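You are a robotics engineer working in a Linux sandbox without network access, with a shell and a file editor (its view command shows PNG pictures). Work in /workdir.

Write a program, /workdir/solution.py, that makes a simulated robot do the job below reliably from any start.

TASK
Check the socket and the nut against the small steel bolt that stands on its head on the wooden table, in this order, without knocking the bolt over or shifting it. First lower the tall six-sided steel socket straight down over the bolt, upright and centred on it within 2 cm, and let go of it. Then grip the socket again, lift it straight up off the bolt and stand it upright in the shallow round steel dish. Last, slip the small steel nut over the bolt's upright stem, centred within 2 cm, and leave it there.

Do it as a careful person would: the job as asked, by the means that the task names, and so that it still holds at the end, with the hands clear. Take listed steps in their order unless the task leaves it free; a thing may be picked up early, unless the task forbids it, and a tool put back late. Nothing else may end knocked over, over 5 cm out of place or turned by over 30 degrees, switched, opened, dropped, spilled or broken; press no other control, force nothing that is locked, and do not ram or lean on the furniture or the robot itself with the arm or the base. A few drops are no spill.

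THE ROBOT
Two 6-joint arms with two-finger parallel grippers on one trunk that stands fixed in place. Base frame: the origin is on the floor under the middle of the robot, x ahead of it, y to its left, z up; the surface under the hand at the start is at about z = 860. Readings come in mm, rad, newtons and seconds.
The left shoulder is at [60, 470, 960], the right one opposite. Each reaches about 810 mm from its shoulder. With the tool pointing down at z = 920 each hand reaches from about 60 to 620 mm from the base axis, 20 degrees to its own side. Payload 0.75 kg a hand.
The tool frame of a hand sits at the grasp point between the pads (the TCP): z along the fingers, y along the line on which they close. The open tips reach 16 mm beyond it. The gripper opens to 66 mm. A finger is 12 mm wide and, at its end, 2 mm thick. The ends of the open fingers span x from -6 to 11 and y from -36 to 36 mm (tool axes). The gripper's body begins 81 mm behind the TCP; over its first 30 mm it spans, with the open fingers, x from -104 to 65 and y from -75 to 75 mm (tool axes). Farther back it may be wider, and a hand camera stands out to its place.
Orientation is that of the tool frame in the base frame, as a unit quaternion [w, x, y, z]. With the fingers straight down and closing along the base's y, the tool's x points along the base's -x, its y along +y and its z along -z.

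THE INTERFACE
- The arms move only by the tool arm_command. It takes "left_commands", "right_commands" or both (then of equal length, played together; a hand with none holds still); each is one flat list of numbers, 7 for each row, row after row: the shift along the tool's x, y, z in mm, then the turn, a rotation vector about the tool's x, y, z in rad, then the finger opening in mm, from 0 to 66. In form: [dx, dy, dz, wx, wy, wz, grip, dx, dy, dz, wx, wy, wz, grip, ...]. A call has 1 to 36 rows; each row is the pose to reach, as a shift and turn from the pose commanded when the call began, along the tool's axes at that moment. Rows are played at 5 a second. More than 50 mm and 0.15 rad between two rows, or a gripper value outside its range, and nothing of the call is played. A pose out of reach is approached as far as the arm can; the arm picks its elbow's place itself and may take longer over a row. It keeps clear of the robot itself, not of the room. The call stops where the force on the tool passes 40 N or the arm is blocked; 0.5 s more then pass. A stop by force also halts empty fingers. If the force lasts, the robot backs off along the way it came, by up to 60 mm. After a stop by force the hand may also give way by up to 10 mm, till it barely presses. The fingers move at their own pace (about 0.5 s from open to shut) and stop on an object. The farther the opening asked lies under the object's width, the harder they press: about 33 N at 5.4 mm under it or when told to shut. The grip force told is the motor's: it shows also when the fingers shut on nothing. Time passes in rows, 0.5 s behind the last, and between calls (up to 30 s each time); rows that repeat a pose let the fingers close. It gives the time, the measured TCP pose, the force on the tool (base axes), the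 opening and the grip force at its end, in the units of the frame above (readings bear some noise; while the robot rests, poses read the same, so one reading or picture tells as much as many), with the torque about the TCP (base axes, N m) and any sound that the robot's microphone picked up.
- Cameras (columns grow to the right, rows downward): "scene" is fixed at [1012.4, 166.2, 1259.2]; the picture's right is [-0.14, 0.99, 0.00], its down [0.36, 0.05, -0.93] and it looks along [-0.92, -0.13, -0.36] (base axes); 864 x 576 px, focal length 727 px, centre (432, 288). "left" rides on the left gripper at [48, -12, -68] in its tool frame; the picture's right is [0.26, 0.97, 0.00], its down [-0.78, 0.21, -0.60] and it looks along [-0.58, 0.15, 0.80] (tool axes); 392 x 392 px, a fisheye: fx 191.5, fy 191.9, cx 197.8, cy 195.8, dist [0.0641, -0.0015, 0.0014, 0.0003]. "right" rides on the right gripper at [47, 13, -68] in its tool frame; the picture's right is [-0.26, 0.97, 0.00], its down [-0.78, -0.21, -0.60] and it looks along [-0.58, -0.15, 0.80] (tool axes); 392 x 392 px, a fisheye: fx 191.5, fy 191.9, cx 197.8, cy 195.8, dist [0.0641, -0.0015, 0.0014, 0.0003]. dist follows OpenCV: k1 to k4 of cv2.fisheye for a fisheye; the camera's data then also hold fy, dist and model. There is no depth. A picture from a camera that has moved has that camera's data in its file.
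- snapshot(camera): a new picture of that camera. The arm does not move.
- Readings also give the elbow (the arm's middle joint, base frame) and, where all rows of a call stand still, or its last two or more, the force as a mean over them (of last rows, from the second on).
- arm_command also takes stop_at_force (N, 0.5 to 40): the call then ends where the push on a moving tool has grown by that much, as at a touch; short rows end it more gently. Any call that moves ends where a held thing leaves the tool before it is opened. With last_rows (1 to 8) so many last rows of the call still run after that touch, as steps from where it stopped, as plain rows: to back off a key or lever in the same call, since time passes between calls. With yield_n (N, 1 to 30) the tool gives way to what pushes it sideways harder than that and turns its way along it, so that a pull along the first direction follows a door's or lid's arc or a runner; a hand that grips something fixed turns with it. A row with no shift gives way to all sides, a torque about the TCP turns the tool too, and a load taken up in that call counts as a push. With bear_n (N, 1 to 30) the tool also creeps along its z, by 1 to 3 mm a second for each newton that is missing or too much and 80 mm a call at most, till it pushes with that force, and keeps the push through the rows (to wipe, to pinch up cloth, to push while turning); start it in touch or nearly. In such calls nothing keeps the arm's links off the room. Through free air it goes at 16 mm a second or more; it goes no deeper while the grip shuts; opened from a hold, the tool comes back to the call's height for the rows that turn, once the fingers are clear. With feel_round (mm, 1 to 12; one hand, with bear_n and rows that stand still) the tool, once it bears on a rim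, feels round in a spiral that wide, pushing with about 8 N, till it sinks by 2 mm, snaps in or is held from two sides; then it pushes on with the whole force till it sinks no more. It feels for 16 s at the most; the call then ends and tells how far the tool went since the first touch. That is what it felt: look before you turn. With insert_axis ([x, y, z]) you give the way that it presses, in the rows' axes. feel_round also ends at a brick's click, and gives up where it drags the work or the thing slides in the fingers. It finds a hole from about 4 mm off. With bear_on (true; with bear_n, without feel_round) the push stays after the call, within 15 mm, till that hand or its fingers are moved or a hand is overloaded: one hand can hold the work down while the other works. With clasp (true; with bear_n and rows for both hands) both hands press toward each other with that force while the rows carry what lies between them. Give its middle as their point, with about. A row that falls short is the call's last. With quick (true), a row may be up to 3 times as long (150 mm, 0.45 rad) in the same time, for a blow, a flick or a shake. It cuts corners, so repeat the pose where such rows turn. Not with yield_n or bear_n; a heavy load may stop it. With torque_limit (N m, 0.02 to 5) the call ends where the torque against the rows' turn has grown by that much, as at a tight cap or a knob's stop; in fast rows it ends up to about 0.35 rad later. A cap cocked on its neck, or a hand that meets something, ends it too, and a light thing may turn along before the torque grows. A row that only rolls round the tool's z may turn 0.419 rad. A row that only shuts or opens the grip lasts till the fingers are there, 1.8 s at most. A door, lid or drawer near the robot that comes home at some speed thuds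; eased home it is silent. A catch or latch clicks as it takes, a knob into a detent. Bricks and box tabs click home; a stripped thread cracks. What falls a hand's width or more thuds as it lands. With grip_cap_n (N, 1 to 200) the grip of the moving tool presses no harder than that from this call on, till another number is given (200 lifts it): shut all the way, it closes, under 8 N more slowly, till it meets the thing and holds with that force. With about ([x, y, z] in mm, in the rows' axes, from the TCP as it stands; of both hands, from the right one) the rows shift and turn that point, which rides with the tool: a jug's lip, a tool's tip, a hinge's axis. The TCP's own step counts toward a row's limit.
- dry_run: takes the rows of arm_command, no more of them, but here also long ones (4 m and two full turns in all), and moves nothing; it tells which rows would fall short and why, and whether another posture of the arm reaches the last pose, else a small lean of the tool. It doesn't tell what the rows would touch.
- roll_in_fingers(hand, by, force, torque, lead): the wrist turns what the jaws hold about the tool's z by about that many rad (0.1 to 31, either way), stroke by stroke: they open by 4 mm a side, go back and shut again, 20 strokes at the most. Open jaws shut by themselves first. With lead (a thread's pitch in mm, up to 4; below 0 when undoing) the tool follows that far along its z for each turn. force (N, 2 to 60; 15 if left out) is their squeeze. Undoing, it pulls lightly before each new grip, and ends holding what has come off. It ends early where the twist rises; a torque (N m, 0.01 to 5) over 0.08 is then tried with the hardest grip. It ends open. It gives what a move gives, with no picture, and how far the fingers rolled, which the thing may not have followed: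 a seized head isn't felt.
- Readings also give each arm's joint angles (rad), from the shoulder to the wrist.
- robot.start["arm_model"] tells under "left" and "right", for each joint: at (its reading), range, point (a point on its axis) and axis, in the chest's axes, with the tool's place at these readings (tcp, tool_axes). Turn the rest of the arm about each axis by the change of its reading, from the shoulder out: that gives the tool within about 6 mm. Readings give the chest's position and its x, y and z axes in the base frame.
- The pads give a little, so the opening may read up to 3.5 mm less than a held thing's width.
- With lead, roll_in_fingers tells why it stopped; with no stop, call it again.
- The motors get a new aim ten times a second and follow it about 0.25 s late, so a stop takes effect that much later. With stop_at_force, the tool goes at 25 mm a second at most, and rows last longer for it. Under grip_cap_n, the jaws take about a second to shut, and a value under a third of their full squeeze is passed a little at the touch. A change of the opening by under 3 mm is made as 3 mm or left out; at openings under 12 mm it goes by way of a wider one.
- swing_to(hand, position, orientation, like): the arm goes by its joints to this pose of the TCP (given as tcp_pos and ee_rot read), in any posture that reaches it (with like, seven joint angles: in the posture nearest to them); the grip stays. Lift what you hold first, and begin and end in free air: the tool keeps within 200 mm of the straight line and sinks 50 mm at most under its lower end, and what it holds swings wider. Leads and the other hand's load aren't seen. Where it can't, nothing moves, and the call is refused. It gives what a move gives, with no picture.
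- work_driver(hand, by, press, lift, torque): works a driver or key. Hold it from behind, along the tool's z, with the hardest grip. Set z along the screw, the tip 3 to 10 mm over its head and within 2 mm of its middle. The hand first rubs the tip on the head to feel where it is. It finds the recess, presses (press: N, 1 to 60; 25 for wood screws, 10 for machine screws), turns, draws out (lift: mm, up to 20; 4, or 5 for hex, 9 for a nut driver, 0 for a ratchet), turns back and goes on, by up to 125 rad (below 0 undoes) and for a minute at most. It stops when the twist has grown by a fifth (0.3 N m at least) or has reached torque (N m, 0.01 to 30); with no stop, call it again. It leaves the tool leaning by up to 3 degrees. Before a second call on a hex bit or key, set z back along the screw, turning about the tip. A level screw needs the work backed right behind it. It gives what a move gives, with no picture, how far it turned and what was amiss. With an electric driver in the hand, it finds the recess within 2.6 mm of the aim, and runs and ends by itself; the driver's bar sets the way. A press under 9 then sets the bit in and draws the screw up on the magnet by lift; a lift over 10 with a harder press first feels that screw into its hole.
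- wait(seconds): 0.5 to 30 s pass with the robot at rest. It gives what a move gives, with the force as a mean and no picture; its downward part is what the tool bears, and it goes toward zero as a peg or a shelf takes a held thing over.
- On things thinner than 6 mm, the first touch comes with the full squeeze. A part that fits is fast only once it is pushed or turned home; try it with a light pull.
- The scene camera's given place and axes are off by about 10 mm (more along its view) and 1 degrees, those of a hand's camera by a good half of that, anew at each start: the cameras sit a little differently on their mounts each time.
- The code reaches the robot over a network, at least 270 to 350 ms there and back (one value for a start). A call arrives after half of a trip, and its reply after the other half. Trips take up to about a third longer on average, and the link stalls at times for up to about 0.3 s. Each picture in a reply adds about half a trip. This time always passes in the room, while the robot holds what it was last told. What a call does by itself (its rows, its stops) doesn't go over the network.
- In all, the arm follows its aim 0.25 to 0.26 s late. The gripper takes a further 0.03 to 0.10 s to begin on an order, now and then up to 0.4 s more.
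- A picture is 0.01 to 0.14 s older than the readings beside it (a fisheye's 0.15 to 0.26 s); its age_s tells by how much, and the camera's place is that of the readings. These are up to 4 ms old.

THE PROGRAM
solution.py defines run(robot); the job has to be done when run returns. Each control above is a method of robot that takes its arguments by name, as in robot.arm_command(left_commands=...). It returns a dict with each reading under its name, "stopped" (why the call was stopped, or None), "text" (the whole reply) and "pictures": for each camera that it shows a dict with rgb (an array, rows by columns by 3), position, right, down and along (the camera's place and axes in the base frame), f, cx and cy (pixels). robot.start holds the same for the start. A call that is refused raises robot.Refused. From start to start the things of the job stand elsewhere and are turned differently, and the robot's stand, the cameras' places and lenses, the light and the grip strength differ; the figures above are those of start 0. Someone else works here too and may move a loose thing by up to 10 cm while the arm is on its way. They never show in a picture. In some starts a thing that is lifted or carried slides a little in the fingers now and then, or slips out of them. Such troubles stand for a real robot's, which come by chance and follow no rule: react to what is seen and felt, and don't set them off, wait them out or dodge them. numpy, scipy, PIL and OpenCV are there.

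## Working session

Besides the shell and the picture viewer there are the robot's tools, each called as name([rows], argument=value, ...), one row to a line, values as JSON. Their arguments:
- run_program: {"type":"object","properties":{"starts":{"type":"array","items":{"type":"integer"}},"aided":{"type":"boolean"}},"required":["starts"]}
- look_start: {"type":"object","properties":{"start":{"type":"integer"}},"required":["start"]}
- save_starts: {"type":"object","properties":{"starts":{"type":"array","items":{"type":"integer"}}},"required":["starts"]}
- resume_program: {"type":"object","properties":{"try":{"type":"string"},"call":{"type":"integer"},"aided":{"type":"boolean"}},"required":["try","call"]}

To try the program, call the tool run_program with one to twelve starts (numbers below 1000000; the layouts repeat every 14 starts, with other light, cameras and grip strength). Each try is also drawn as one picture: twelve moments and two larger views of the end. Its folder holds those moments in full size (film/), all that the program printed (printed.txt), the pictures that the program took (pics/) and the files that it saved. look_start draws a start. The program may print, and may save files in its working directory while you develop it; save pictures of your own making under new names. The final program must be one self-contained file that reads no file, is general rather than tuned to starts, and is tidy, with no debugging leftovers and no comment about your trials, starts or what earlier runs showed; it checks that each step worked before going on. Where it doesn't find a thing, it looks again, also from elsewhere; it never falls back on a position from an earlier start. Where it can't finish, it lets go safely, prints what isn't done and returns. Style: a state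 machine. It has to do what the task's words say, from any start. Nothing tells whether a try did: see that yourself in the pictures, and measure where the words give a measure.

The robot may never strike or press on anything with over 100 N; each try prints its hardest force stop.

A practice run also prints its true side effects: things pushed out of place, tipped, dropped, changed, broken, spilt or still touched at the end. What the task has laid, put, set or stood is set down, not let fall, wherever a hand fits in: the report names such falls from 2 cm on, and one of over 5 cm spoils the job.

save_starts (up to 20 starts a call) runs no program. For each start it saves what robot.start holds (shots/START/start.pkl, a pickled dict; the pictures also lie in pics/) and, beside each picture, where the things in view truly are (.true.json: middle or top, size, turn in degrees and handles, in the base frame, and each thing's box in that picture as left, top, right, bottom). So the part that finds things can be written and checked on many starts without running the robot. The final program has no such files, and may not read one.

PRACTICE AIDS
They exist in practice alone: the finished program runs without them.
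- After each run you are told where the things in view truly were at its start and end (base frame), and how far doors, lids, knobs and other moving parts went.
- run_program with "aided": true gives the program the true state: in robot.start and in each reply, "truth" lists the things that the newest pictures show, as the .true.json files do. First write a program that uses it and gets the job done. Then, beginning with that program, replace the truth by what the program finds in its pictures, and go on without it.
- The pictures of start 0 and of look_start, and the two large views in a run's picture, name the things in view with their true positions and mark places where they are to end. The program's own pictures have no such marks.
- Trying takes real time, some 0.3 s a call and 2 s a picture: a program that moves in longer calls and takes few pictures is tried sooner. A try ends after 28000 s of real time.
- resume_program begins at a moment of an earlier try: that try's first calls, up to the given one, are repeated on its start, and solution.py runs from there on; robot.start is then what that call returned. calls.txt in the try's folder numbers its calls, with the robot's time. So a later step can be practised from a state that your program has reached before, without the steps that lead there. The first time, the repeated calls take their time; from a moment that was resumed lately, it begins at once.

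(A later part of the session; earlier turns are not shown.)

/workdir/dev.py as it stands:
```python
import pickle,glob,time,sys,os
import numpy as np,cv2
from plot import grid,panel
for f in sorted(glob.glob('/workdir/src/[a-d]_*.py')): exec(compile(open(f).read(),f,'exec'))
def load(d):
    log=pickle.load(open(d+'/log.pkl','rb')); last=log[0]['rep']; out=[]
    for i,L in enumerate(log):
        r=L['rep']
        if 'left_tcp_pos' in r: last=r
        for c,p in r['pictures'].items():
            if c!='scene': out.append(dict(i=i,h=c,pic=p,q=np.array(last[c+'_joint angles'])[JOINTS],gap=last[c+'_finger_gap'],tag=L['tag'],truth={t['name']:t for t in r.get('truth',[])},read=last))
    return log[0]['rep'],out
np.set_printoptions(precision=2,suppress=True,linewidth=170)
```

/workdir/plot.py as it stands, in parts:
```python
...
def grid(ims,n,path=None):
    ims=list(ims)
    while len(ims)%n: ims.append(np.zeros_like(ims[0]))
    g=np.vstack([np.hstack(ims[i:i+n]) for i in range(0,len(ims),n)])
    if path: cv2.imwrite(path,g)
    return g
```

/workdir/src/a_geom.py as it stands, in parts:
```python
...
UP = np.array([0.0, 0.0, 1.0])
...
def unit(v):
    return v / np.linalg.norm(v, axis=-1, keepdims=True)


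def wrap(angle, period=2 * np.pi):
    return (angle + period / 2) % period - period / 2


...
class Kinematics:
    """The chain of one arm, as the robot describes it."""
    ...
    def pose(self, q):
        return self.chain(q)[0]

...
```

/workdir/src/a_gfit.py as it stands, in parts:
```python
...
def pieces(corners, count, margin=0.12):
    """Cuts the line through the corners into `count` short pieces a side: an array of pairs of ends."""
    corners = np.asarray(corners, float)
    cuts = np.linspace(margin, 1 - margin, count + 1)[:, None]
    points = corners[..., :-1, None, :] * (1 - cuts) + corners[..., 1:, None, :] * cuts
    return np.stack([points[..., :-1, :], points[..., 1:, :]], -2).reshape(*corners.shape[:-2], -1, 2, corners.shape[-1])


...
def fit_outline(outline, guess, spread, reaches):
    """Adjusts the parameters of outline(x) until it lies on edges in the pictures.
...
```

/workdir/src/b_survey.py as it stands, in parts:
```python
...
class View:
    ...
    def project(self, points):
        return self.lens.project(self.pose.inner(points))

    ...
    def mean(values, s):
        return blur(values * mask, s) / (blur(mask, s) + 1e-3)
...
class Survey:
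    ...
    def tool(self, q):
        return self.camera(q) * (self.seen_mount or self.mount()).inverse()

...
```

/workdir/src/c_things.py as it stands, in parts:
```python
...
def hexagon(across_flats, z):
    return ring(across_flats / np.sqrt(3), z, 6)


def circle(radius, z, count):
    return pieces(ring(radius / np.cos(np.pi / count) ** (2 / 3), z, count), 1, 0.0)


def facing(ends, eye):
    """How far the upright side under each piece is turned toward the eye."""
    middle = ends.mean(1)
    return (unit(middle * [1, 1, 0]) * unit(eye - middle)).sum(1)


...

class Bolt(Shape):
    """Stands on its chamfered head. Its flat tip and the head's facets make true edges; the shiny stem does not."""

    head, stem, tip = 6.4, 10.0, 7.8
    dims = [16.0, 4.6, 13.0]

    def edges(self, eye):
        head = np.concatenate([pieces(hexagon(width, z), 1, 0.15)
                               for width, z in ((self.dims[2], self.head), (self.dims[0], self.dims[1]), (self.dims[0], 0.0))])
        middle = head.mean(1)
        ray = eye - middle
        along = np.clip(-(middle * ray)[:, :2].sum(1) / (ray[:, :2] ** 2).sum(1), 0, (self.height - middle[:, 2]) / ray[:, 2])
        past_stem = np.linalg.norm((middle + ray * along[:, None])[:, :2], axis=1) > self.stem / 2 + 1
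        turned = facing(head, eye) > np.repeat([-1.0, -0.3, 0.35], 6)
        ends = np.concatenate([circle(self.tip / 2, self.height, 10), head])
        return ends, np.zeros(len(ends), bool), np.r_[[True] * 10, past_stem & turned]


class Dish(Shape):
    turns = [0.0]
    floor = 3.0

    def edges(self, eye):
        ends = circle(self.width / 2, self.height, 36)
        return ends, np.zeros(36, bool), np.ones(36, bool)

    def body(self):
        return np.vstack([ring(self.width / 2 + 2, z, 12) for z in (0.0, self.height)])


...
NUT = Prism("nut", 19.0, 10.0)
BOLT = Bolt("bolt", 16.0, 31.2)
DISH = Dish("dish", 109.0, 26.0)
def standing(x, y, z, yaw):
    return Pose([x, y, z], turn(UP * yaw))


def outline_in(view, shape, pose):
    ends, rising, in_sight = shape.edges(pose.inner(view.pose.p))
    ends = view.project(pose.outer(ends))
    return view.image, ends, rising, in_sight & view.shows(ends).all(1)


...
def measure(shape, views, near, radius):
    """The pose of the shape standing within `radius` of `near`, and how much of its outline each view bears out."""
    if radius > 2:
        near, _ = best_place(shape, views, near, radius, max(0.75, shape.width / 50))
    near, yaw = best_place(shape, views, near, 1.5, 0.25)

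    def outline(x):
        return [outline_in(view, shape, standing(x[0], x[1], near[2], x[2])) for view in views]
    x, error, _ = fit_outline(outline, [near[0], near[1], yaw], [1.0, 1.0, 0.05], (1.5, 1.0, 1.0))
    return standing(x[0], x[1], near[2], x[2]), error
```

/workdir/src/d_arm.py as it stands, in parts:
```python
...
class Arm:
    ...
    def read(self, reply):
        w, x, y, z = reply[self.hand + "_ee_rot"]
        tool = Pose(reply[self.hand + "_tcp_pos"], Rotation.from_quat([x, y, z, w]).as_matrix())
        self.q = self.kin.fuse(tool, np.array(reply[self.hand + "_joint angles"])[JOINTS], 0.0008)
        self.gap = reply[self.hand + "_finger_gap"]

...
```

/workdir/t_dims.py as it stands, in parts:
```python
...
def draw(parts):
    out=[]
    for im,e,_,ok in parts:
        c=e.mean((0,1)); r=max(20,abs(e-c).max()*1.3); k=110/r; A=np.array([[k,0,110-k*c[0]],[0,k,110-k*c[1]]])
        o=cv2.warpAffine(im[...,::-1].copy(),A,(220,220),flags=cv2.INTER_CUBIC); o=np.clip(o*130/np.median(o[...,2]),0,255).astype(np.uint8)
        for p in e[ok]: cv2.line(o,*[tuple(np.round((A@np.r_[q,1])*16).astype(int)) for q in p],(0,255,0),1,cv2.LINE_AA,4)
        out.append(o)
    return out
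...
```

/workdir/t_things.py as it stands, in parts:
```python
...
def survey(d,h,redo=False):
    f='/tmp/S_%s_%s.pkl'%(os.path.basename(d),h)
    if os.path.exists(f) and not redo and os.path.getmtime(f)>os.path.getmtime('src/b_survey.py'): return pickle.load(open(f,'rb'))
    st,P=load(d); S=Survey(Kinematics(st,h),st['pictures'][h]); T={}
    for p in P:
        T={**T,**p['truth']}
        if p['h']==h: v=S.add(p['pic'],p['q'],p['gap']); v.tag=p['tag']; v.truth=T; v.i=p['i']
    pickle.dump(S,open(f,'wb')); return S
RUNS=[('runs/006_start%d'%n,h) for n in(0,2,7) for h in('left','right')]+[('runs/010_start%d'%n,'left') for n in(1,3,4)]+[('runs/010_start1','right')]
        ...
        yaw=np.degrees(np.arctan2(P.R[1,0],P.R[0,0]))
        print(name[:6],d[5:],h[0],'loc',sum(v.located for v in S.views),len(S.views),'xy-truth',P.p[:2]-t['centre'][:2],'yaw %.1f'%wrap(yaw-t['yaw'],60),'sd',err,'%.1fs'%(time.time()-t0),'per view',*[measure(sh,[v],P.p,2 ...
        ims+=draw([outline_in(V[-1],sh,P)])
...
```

```bash
cd /workdir && cat > t_b.py <<'E'
from t_things import *
ims=[]
for d,h in RUNS:
    S=survey(d,h); V=[v for v in S.views if v.tag=='b']
    if not V: continue
    t=V[0].truth['bolt']; P,_=measure(BOLT,V,np.r_[t['centre'][:2],860],24)
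    V=sorted(V,key=lambda v:np.linalg.norm(v.pose.p-P.p))[:3]
    print(d,h,[(np.linalg.norm(v.pose.p-P.p-UP*31).round(),np.degrees(np.arcsin(unit(v.pose.p-P.p-UP*31)[2])).round()) for v in V])
    for v in V:
        c=v.project(P.p+UP*16); k=220/(191.5*52/np.linalg.norm(v.pose.p-P.p-UP*16)); A=np.array([[k,0,110-k*c[0]],[0,k,110-k*c[1]]])
        im=np.exp(v.colour)-8
        o=cv2.warpAffine(im[...,::-1].copy(),A,(220,220),flags=cv2.INTER_CUBIC); ims.append(np.clip(o*130/np.median(o[...,2]),0,255).astype(np.uint8))
grid(ims,7,'pics/a.png')
E
python3 t_b.py
```

```text
runs/006_start0 left [(np.float64(142.0), np.float64(58.0)), (np.float64(143.0), np.float64(62.0)), (np.float64(159.0), np.float64(60.0))]
runs/006_start0 right [(np.float64(169.0), np.float64(64.0)), (np.float64(172.0), np.float64(64.0)), (np.float64(171.0), np.float64(67.0))]
runs/006_start2 left [(np.float64(165.0), np.float64(55.0)), (np.float64(166.0), np.float64(61.0)), (np.float64(179.0), np.float64(60.0))]
runs/006_start2 right [(np.float64(165.0), np.float64(56.0)), (np.float64(167.0), np.float64(57.0)), (np.float64(169.0), np.float64(61.0))]
runs/006_start7 left [(np.float64(159.0), np.float64(46.0)), (np.float64(159.0), np.float64(50.0)), (np.float64(168.0), np.float64(50.0))]
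runs/006_start7 right [(np.float64(169.0), np.float64(54.0)), (np.float64(171.0), np.float64(55.0)), (np.float64(174.0), np.float64(59.0))]
runs/010_start1 left [(np.float64(136.0), np.float64(70.0)), (np.float64(177.0), np.float64(74.0))]
runs/010_start3 left [(np.float64(132.0), np.float64(65.0)), (np.float64(171.0), np.float64(70.0))]
runs/010_start4 left [(np.float64(121.0), np.float64(56.0)), (np.float64(157.0), np.float64(64.0))]
runs/010_start1 right [(np.float64(120.0), np.float64(59.0)), (np.float64(126.0), np.float64(55.0)), (np.float64(129.0), np.float64(57.0))]
```

View /workdir/pics/a.png

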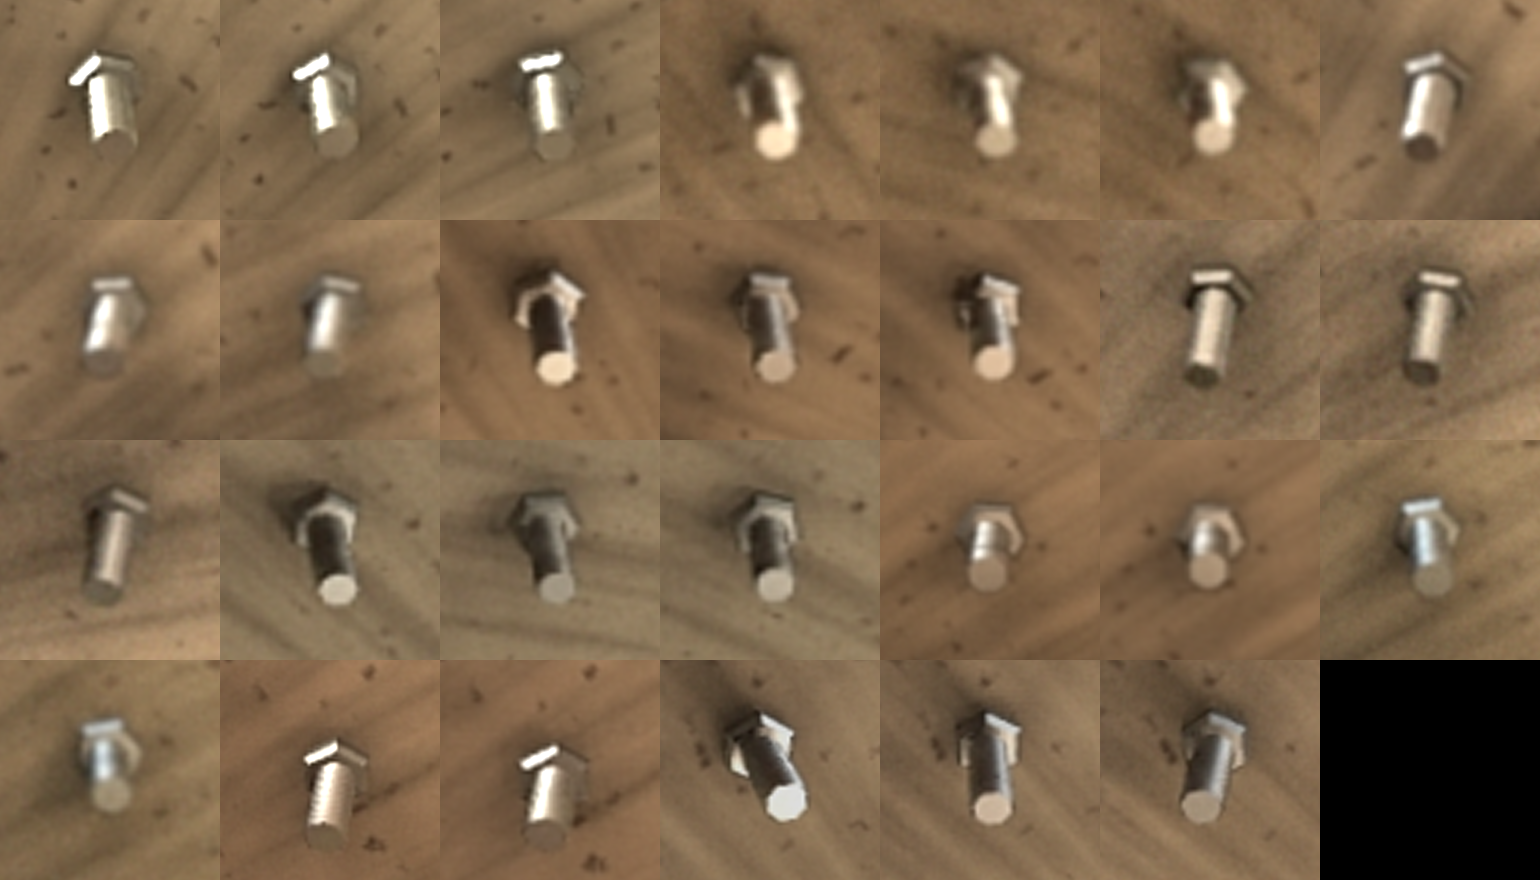

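```bash
cd /workdir && python3 - <<'E'
import json,glob
for n in range(5):
    for f in glob.glob(f'shots/{n}/**/*scene*.true.json',recursive=True):
        j=json.load(open(f)); j=j if isinstance(j,list) else j.get('things',j)
        print(n,[{k:v for k,v in t.items() if k!='box'} for t in j if t['name'] in('bolt','nut')])
E
cat > t_b.py <<'E'
from t_things import *
class B2(Shape):
    dims=[13,5.3,8,31.2]
    def edges(s,eye):
        w,hh,d,zt=s.dims
        top,foot=pieces(hexagon(w,hh),1,0.15),pieces(hexagon(w,0.),1,0.15)
        up=pieces(np.stack([hexagon(w,z)[:6] for z in (0.0,hh)],1),1,0.15).reshape(-1,2,3)
        head=np.concatenate([top,foot,up]); middle=head.mean(1); ray=eye-middle
        along = np.clip(-(middle * ray)[:, :2].sum(1) / (ray[:, :2] ** 2).sum(1), 0, (zt - middle[:, 2]) / ray[:, 2])
        past = np.linalg.norm((middle + ray * along[:, None])[:, :2], axis=1) > d / 2 + 1
        turned=facing(head,eye)>np.repeat([-1,0.25,0.1],6)
        ends=np.concatenate([circle(d/2,zt,10),head])
        return ends,np.zeros(len(ends),bool),np.r_[[True]*10,past&turned]
B=B2('bolt',13,31.2); ims=[]
for d,h in RUNS:
    S=survey(d,h); V=[v for v in S.views if v.tag=='b']
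    if not V: continue
    B.dims=[13,5.3,8,31.2]
    t=V[0].truth['bolt']; P,_=measure(B,V,np.r_[t['centre'][:2],860],24); yaw=np.arctan2(P.R[1,0],P.R[0,0])
    pv=[measure(B,[v],P.p,2)[0].p[:2]-P.p[:2] for v in V]
    def o(x):
        B.dims=x[3:]; return [outline_in(v,B,standing(x[0],x[1],860,x[2])) for v in V]
    x,sd,met=fit_outline(o,np.r_[P.p[:2],yaw,B.dims],[1,1,.1,1,1,1,1],(1.5,1.5,1,1))
    print(d[5:],h[0],'yaw %.1f'%wrap(np.degrees(x[2])-t['yaw'],60),x[3:],sd,'%.2f'%met,*pv)
    ims+=draw(o(x)[-2:])
grid(ims,7,'pics/a.png')
E
python3 t_b.py
```

```text
0 [{'name': 'bolt', 'centre': [346.0, -11.0, 876.0], 'size': [18.0, 16.0, 32.0], 'yaw': -15.0, 'tilt': 0, 'foot_top_z': [860.0, 891.0]}, {'name': 'nut', 'centre': [255.0, -118.0, 865.0], 'size': [22.0, 19.0, 10.0], 'yaw': -74.0, 'tilt': 0, 'foot_top_z': [860.0, 870.0]}]
1 [{'name': 'bolt', 'centre': [343.0, 87.0, 876.0], 'size': [18.0, 16.0, 32.0], 'yaw': -98.0, 'tilt': 0, 'foot_top_z': [860.0, 891.0]}, {'name': 'nut', 'centre': [300.0, -4.0, 865.0], 'size': [22.0, 19.0, 10.0], 'yaw': -152.0, 'tilt': 0, 'foot_top_z': [860.0, 870.0]}]
2 [{'name': 'bolt', 'centre': [358.0, 15.0, 876.0], 'size': [18.0, 16.0, 32.0], 'yaw': -158.0, 'tilt': 0, 'foot_top_z': [860.0, 891.0]}, {'name': 'nut', 'centre': [341.0, -211.0, 865.0], 'size': [22.0, 19.0, 10.0], 'yaw': -177.0, 'tilt': 0, 'foot_top_z': [860.0, 870.0]}]
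3 [{'name': 'bolt', 'centre': [409.0, -2.0, 876.0], 'size': [18.0, 16.0, 32.0], 'yaw': -141.0, 'tilt': 0, 'foot_top_z': [860.0, 891.0]}, {'name': 'nut', 'centre': [292.0, -113.0, 865.0], 'size': [22.0, 19.0, 10.0], 'yaw': 87.0, 'tilt': 0, 'foot_top_z': [860.0, 870.0]}]
4 [{'name': 'bolt', 'centre': [419.0, -63.0, 876.0], 'size': [18.0, 16.0, 32.0], 'yaw': -125.0, 'tilt': 0, 'foot_top_z': [860.0, 891.0]}, {'name': 'nut', 'centre': [358.0, -134.0, 865.0], 'size': [22.0, 19.0, 10.0], 'yaw': -174.0, 'tilt': 0, 'foot_top_z': [860.0, 870.0]}]
006_start0 l yaw 11.0 [13.12  6.29  7.54 31.1 ] [0.07 0.06 0.02 0.13 0.23 0.07 0.19] 0.78 [-0.2   0.04] [0.07 0.18] [-0.05 -0.51] [0.04 0.18]
006_start0 r yaw 15.0 [14.1   2.81  8.04 31.37] [0.08 0.09 0.03 0.13 0.36 0.06 0.25] 0.79 [-0.12 -0.15] [-0.01  0.15] [-0.1   0.11] [0.01 0.01]
006_start2 l yaw 28.0 [13.03  5.73  7.45 31.26] [0.07 0.12 0.02 0.18 0.27 0.1  0.22] 0.78 [-0.72  0.36] [-0.02 -0.11] [-0.26 -0.23] [0.21 0.36]
006_start2 r yaw -27.8 [13.39  7.09  7.9  31.02] [0.06 0.08 0.01 0.12 0.26 0.06 0.17] 0.85 [-0.17 -0.16] [-0.01  0.06] [-0.05  0.12] [0.06 0.01]
006_start7 l yaw 28.1 [14.01  6.27  7.62 30.85] [0.1  0.11 0.01 0.13 0.23 0.08 0.17] 0.78 [0.2  0.55] [0.05 0.19] [-0.2  -0.15] [ 0.03 -0.09]
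006_start7 r yaw -27.4 [13.44  7.3   7.73 31.79] [0.07 0.06 0.01 0.1  0.21 0.06 0.14] 0.89 [-0.01 -0.07] [-0.05  0.09] [ 0.07 -0.08] [ 0.04 -0.1 ]
010_start1 l yaw -29.7 [13.13  5.58  7.61 31.03] [0.15 0.14 0.02 0.16 0.69 0.08 0.59] 0.85 [-0.08  0.04] [0.03 0.01]
010_start3 l yaw 26.5 [13.23  6.39  7.72 31.32] [0.11 0.08 0.02 0.14 0.41 0.08 0.32] 0.81 [-0.24 -0.02] [ 0.08 -0.03]
010_start4 l yaw 28.6 [13.62  5.44  8.15 30.34] [0.11 0.11 0.02 0.17 0.25 0.13 0.24] 0.84 [0.07 0.12] [-0.07 -0.1 ]
010_start1 r yaw 27.5 [13.09  6.43  7.89 31.04] [0.04 0.06 0.01 0.08 0.19 0.05 0.11] 0.89 [-0.08  0.02] [-0.09 -0.01] [ 0.08 -0.03]
```

```bash
cd /workdir
python3 - <<'E'
import re
s=open('src/c_things.py').read()
a=s.index('class Bolt(Shape):'); b=s.index('class Dish(Shape):')
s=s[:a]+'''class Bolt(Shape):
    """Stands on its head. Its flat tip and the head's facets make true edges; the shiny stem does not."""

    head, stem = 6.3, 7.8

    def edges(self, eye):
        corners = np.stack([hexagon(self.width, z) for z in (self.head, 0.0)])
        head = np.concatenate([*pieces(corners, 1, 0.15), *pieces(corners[:, :6].swapaxes(0, 1), 1, 0.15)])
        middle = head.mean(1)
        ray = eye - middle
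        nearest = -(middle * ray)[:, :2].sum(1) / (ray[:, :2] ** 2).sum(1)
        nearest = np.clip(nearest, 0, (self.height - middle[:, 2]) / ray[:, 2])
        past_stem = np.linalg.norm((middle + ray * nearest[:, None])[:, :2], axis=1) > self.stem / 2 + 1
        turned = facing(head, eye) > np.repeat([-1.0, 0.25, 0.1], 6)
        ends = np.concatenate([circle(self.stem / 2, self.height, 10), head])
        return ends, np.zeros(len(ends), bool), np.r_[[True] * 10, past_stem & turned]


'''+s[b:]
s=s.replace('BOLT = Bolt("bolt", 16.0, 31.2)','BOLT = Bolt("bolt", 13.2, 31.2)')
s=s.replace('''    x, error, _ = fit_outline(outline, [near[0], near[1], yaw], [1.0, 1.0, 0.05], (1.5, 1.0, 1.0))
    return standing(x[0], x[1], near[2], x[2]), error''','''    x, _, met = fit_outline(outline, [near[0], near[1], yaw], [1.0, 1.0, 0.05], (1.5, 1.0, 1.0))
    return standing(x[0], x[1], near[2], x[2]), met''').replace('and how much of its outline each view bears out','and the share of its outline that is seen')
open('src/c_things.py','w').write(s)
E
python3 - <<'E'
from dev import *
st,_=load('runs/010_start1')
for h in('left','right'):
    k=Kinematics(st,h); print(k.limits.T,k.at,k.shoulder); print(k.axes); print(k.points,k.tool.p)
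E
python3 t_things.py | cut -c1-170 | grep -v "^deep\|^parts"
```

```text
[[-3.05 -1.82  0.03 -3.05 -1.83 -3.05]
 [ 3.05  1.22  3.11  3.05  2.2   3.05]] [ 0.85 -0.06  1.27  0.    1.94  0.85] [ 60. 470. 960.]
[[ 0.    0.   -1.  ]
 [ 0.75  0.66  0.  ]
 [ 0.75  0.66  0.  ]
 [-0.62  0.7  -0.35]
 [ 0.75  0.66 -0.  ]
 [ 0.01 -0.01  1.  ]]
[[  60.   470.   912. ]
 [  60.   470.   960. ]
 [  87.5  438.5 1263. ]
 [ 210.8  297.6 1333.2]
 [ 272.4  227.1 1368.4]
 [ 271.7  227.8 1263.6]] [ 271.2  228.4 1168.6]
[[-3.05 -1.82  0.03 -3.05 -1.83 -3.05]
 [ 3.05  1.22  3.11  3.05  2.2   3.05]] [1.07 0.39 0.99 0.   1.78 1.06] [  60. -470.  960.]
[[ 0.    0.    1.  ]
 [-0.88  0.48  0.  ]
 [-0.88  0.48  0.  ]
 [ 0.47  0.86  0.19]
 [-0.88  0.48  0.  ]
 [-0.01 -0.01 -1.  ]]
[[  60.  -470.   911.9]
 [  60.  -470.   960. ]
 [ 141.3 -322.6 1215.4]
 [ 236.  -150.8 1254.4]
 [ 283.3  -64.9 1273.9]
 [ 282.5  -66.3 1169.1]] [ 281.9  -67.5 1074.2]
nut 006_start0 l loc 16 17 xy-truth [15.84  7.57] yaw -29.3 sd 0.9183673469387755 0.4s per view [-0.1  0. ] [-0.05 -0.05] [0.04 0.13] [ 0.05 -0.  ]
nut 006_start0 r loc 8 9 xy-truth [2.93 3.55] yaw -28.5 sd 0.9058823529411765 0.4s per view [-0.32 -0.09] [ 0.01 -0.1 ] [ 0.15 -0.17] [0.04 0.12]
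nut 006_start2 l loc 16 17 xy-truth [-13.24  -4.77] yaw 28.8 sd 0.9306930693069307 0.4s per view [ 0.   -0.13] [0.06 0.17] [ 0.03 -0.03] [-0.05  0.02]
nut 006_start2 r loc 8 9 xy-truth [-4.42 -1.25] yaw -28.5 sd 0.9333333333333333 0.4s per view [0.02 0.09] [ 0.03 -0.02] [-0.03  0.01] [-0.   -0.02]
nut 006_start7 l loc 16 17 xy-truth [-3.38 -3.04] yaw 29.7 sd 0.8686868686868687 0.4s per view [0.15 0.11] [-0.22 -0.11] [0.1  0.13] [ 0.01 -0.03]
nut 006_start7 r loc 8 9 xy-truth [-2.98  3.64] yaw -29.7 sd 0.9431818181818182 0.4s per view [ 0.04 -0.02] [ 0.04 -0.08] [-0.04  0.05] [-0.08  0.04]
nut 010_start1 r loc 7 8 xy-truth [-1.95 -5.55] yaw -29.9 sd 0.8571428571428571 0.1s per view [-0. -0.]
bolt 006_start0 l loc 16 17 xy-truth [13.94  9.53] yaw 29.7 sd 0.7746478873239436 0.3s per view [-0.07  0.01] [-0.12 -0.05] [-0.04 -0.16] [0.   0.26]
bolt 006_start0 r loc 8 9 xy-truth [2.34 4.46] yaw 13.8 sd 0.7428571428571429 0.3s per view [-0.13 -0.11] [-0.02  0.22] [0.02 0.07] [0.07 0.08]
bolt 006_start2 l loc 16 17 xy-truth [-11.11  -3.99] yaw 28.7 sd 0.7916666666666666 0.3s per view [-0.49  0.21] [0.04 0.12] [ 0.   -0.13] [0.34 0.5 ]
bolt 006_start2 r loc 8 9 xy-truth [-4.42 -0.54] yaw -28.1 sd 0.8472222222222222 0.3s per view [-0.07 -0.13] [-0.07  0.08] [0.03 0.01] [0.01 0.03]
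bolt 006_start7 l loc 16 17 xy-truth [-2.47 -4.16] yaw 26.3 sd 0.7066666666666667 0.3s per view [0.4  0.65] [0.04 0.04] [-0.23 -0.06] [ 0.02 -0.14]
bolt 006_start7 r loc 8 9 xy-truth [-3.37  4.33] yaw -26.1 sd 0.9054054054054054 0.3s per view [ 0.   -0.06] [-0.01  0.06] [ 0.02 -0.03] [ 0.04 -0.04]
bolt 010_start1 l loc 8 9 xy-truth [ 1.9  -4.87] yaw -29.2 sd 0.8529411764705882 0.1s per view [-0.04 -0.05] [-0.01  0.02]
bolt 010_start3 l loc 8 9 xy-truth [-0.23 -5.84] yaw 26.4 sd 0.8055555555555556 0.1s per view [-0.13  0.04] [ 0.09 -0.04]
bolt 010_start4 l loc 8 9 xy-truth [-1.98 -2.85] yaw 28.9 sd 0.7894736842105263 0.2s per view [ 0.06 -0.03] [-0.05  0.  ]
bolt 010_start1 r loc 7 8 xy-truth [-0.53 -5.89] yaw 27.7 sd 0.8545454545454545 0.2s per view [-0.11 -0.06] [-0.16  0.01] [0.06 0.03]
```

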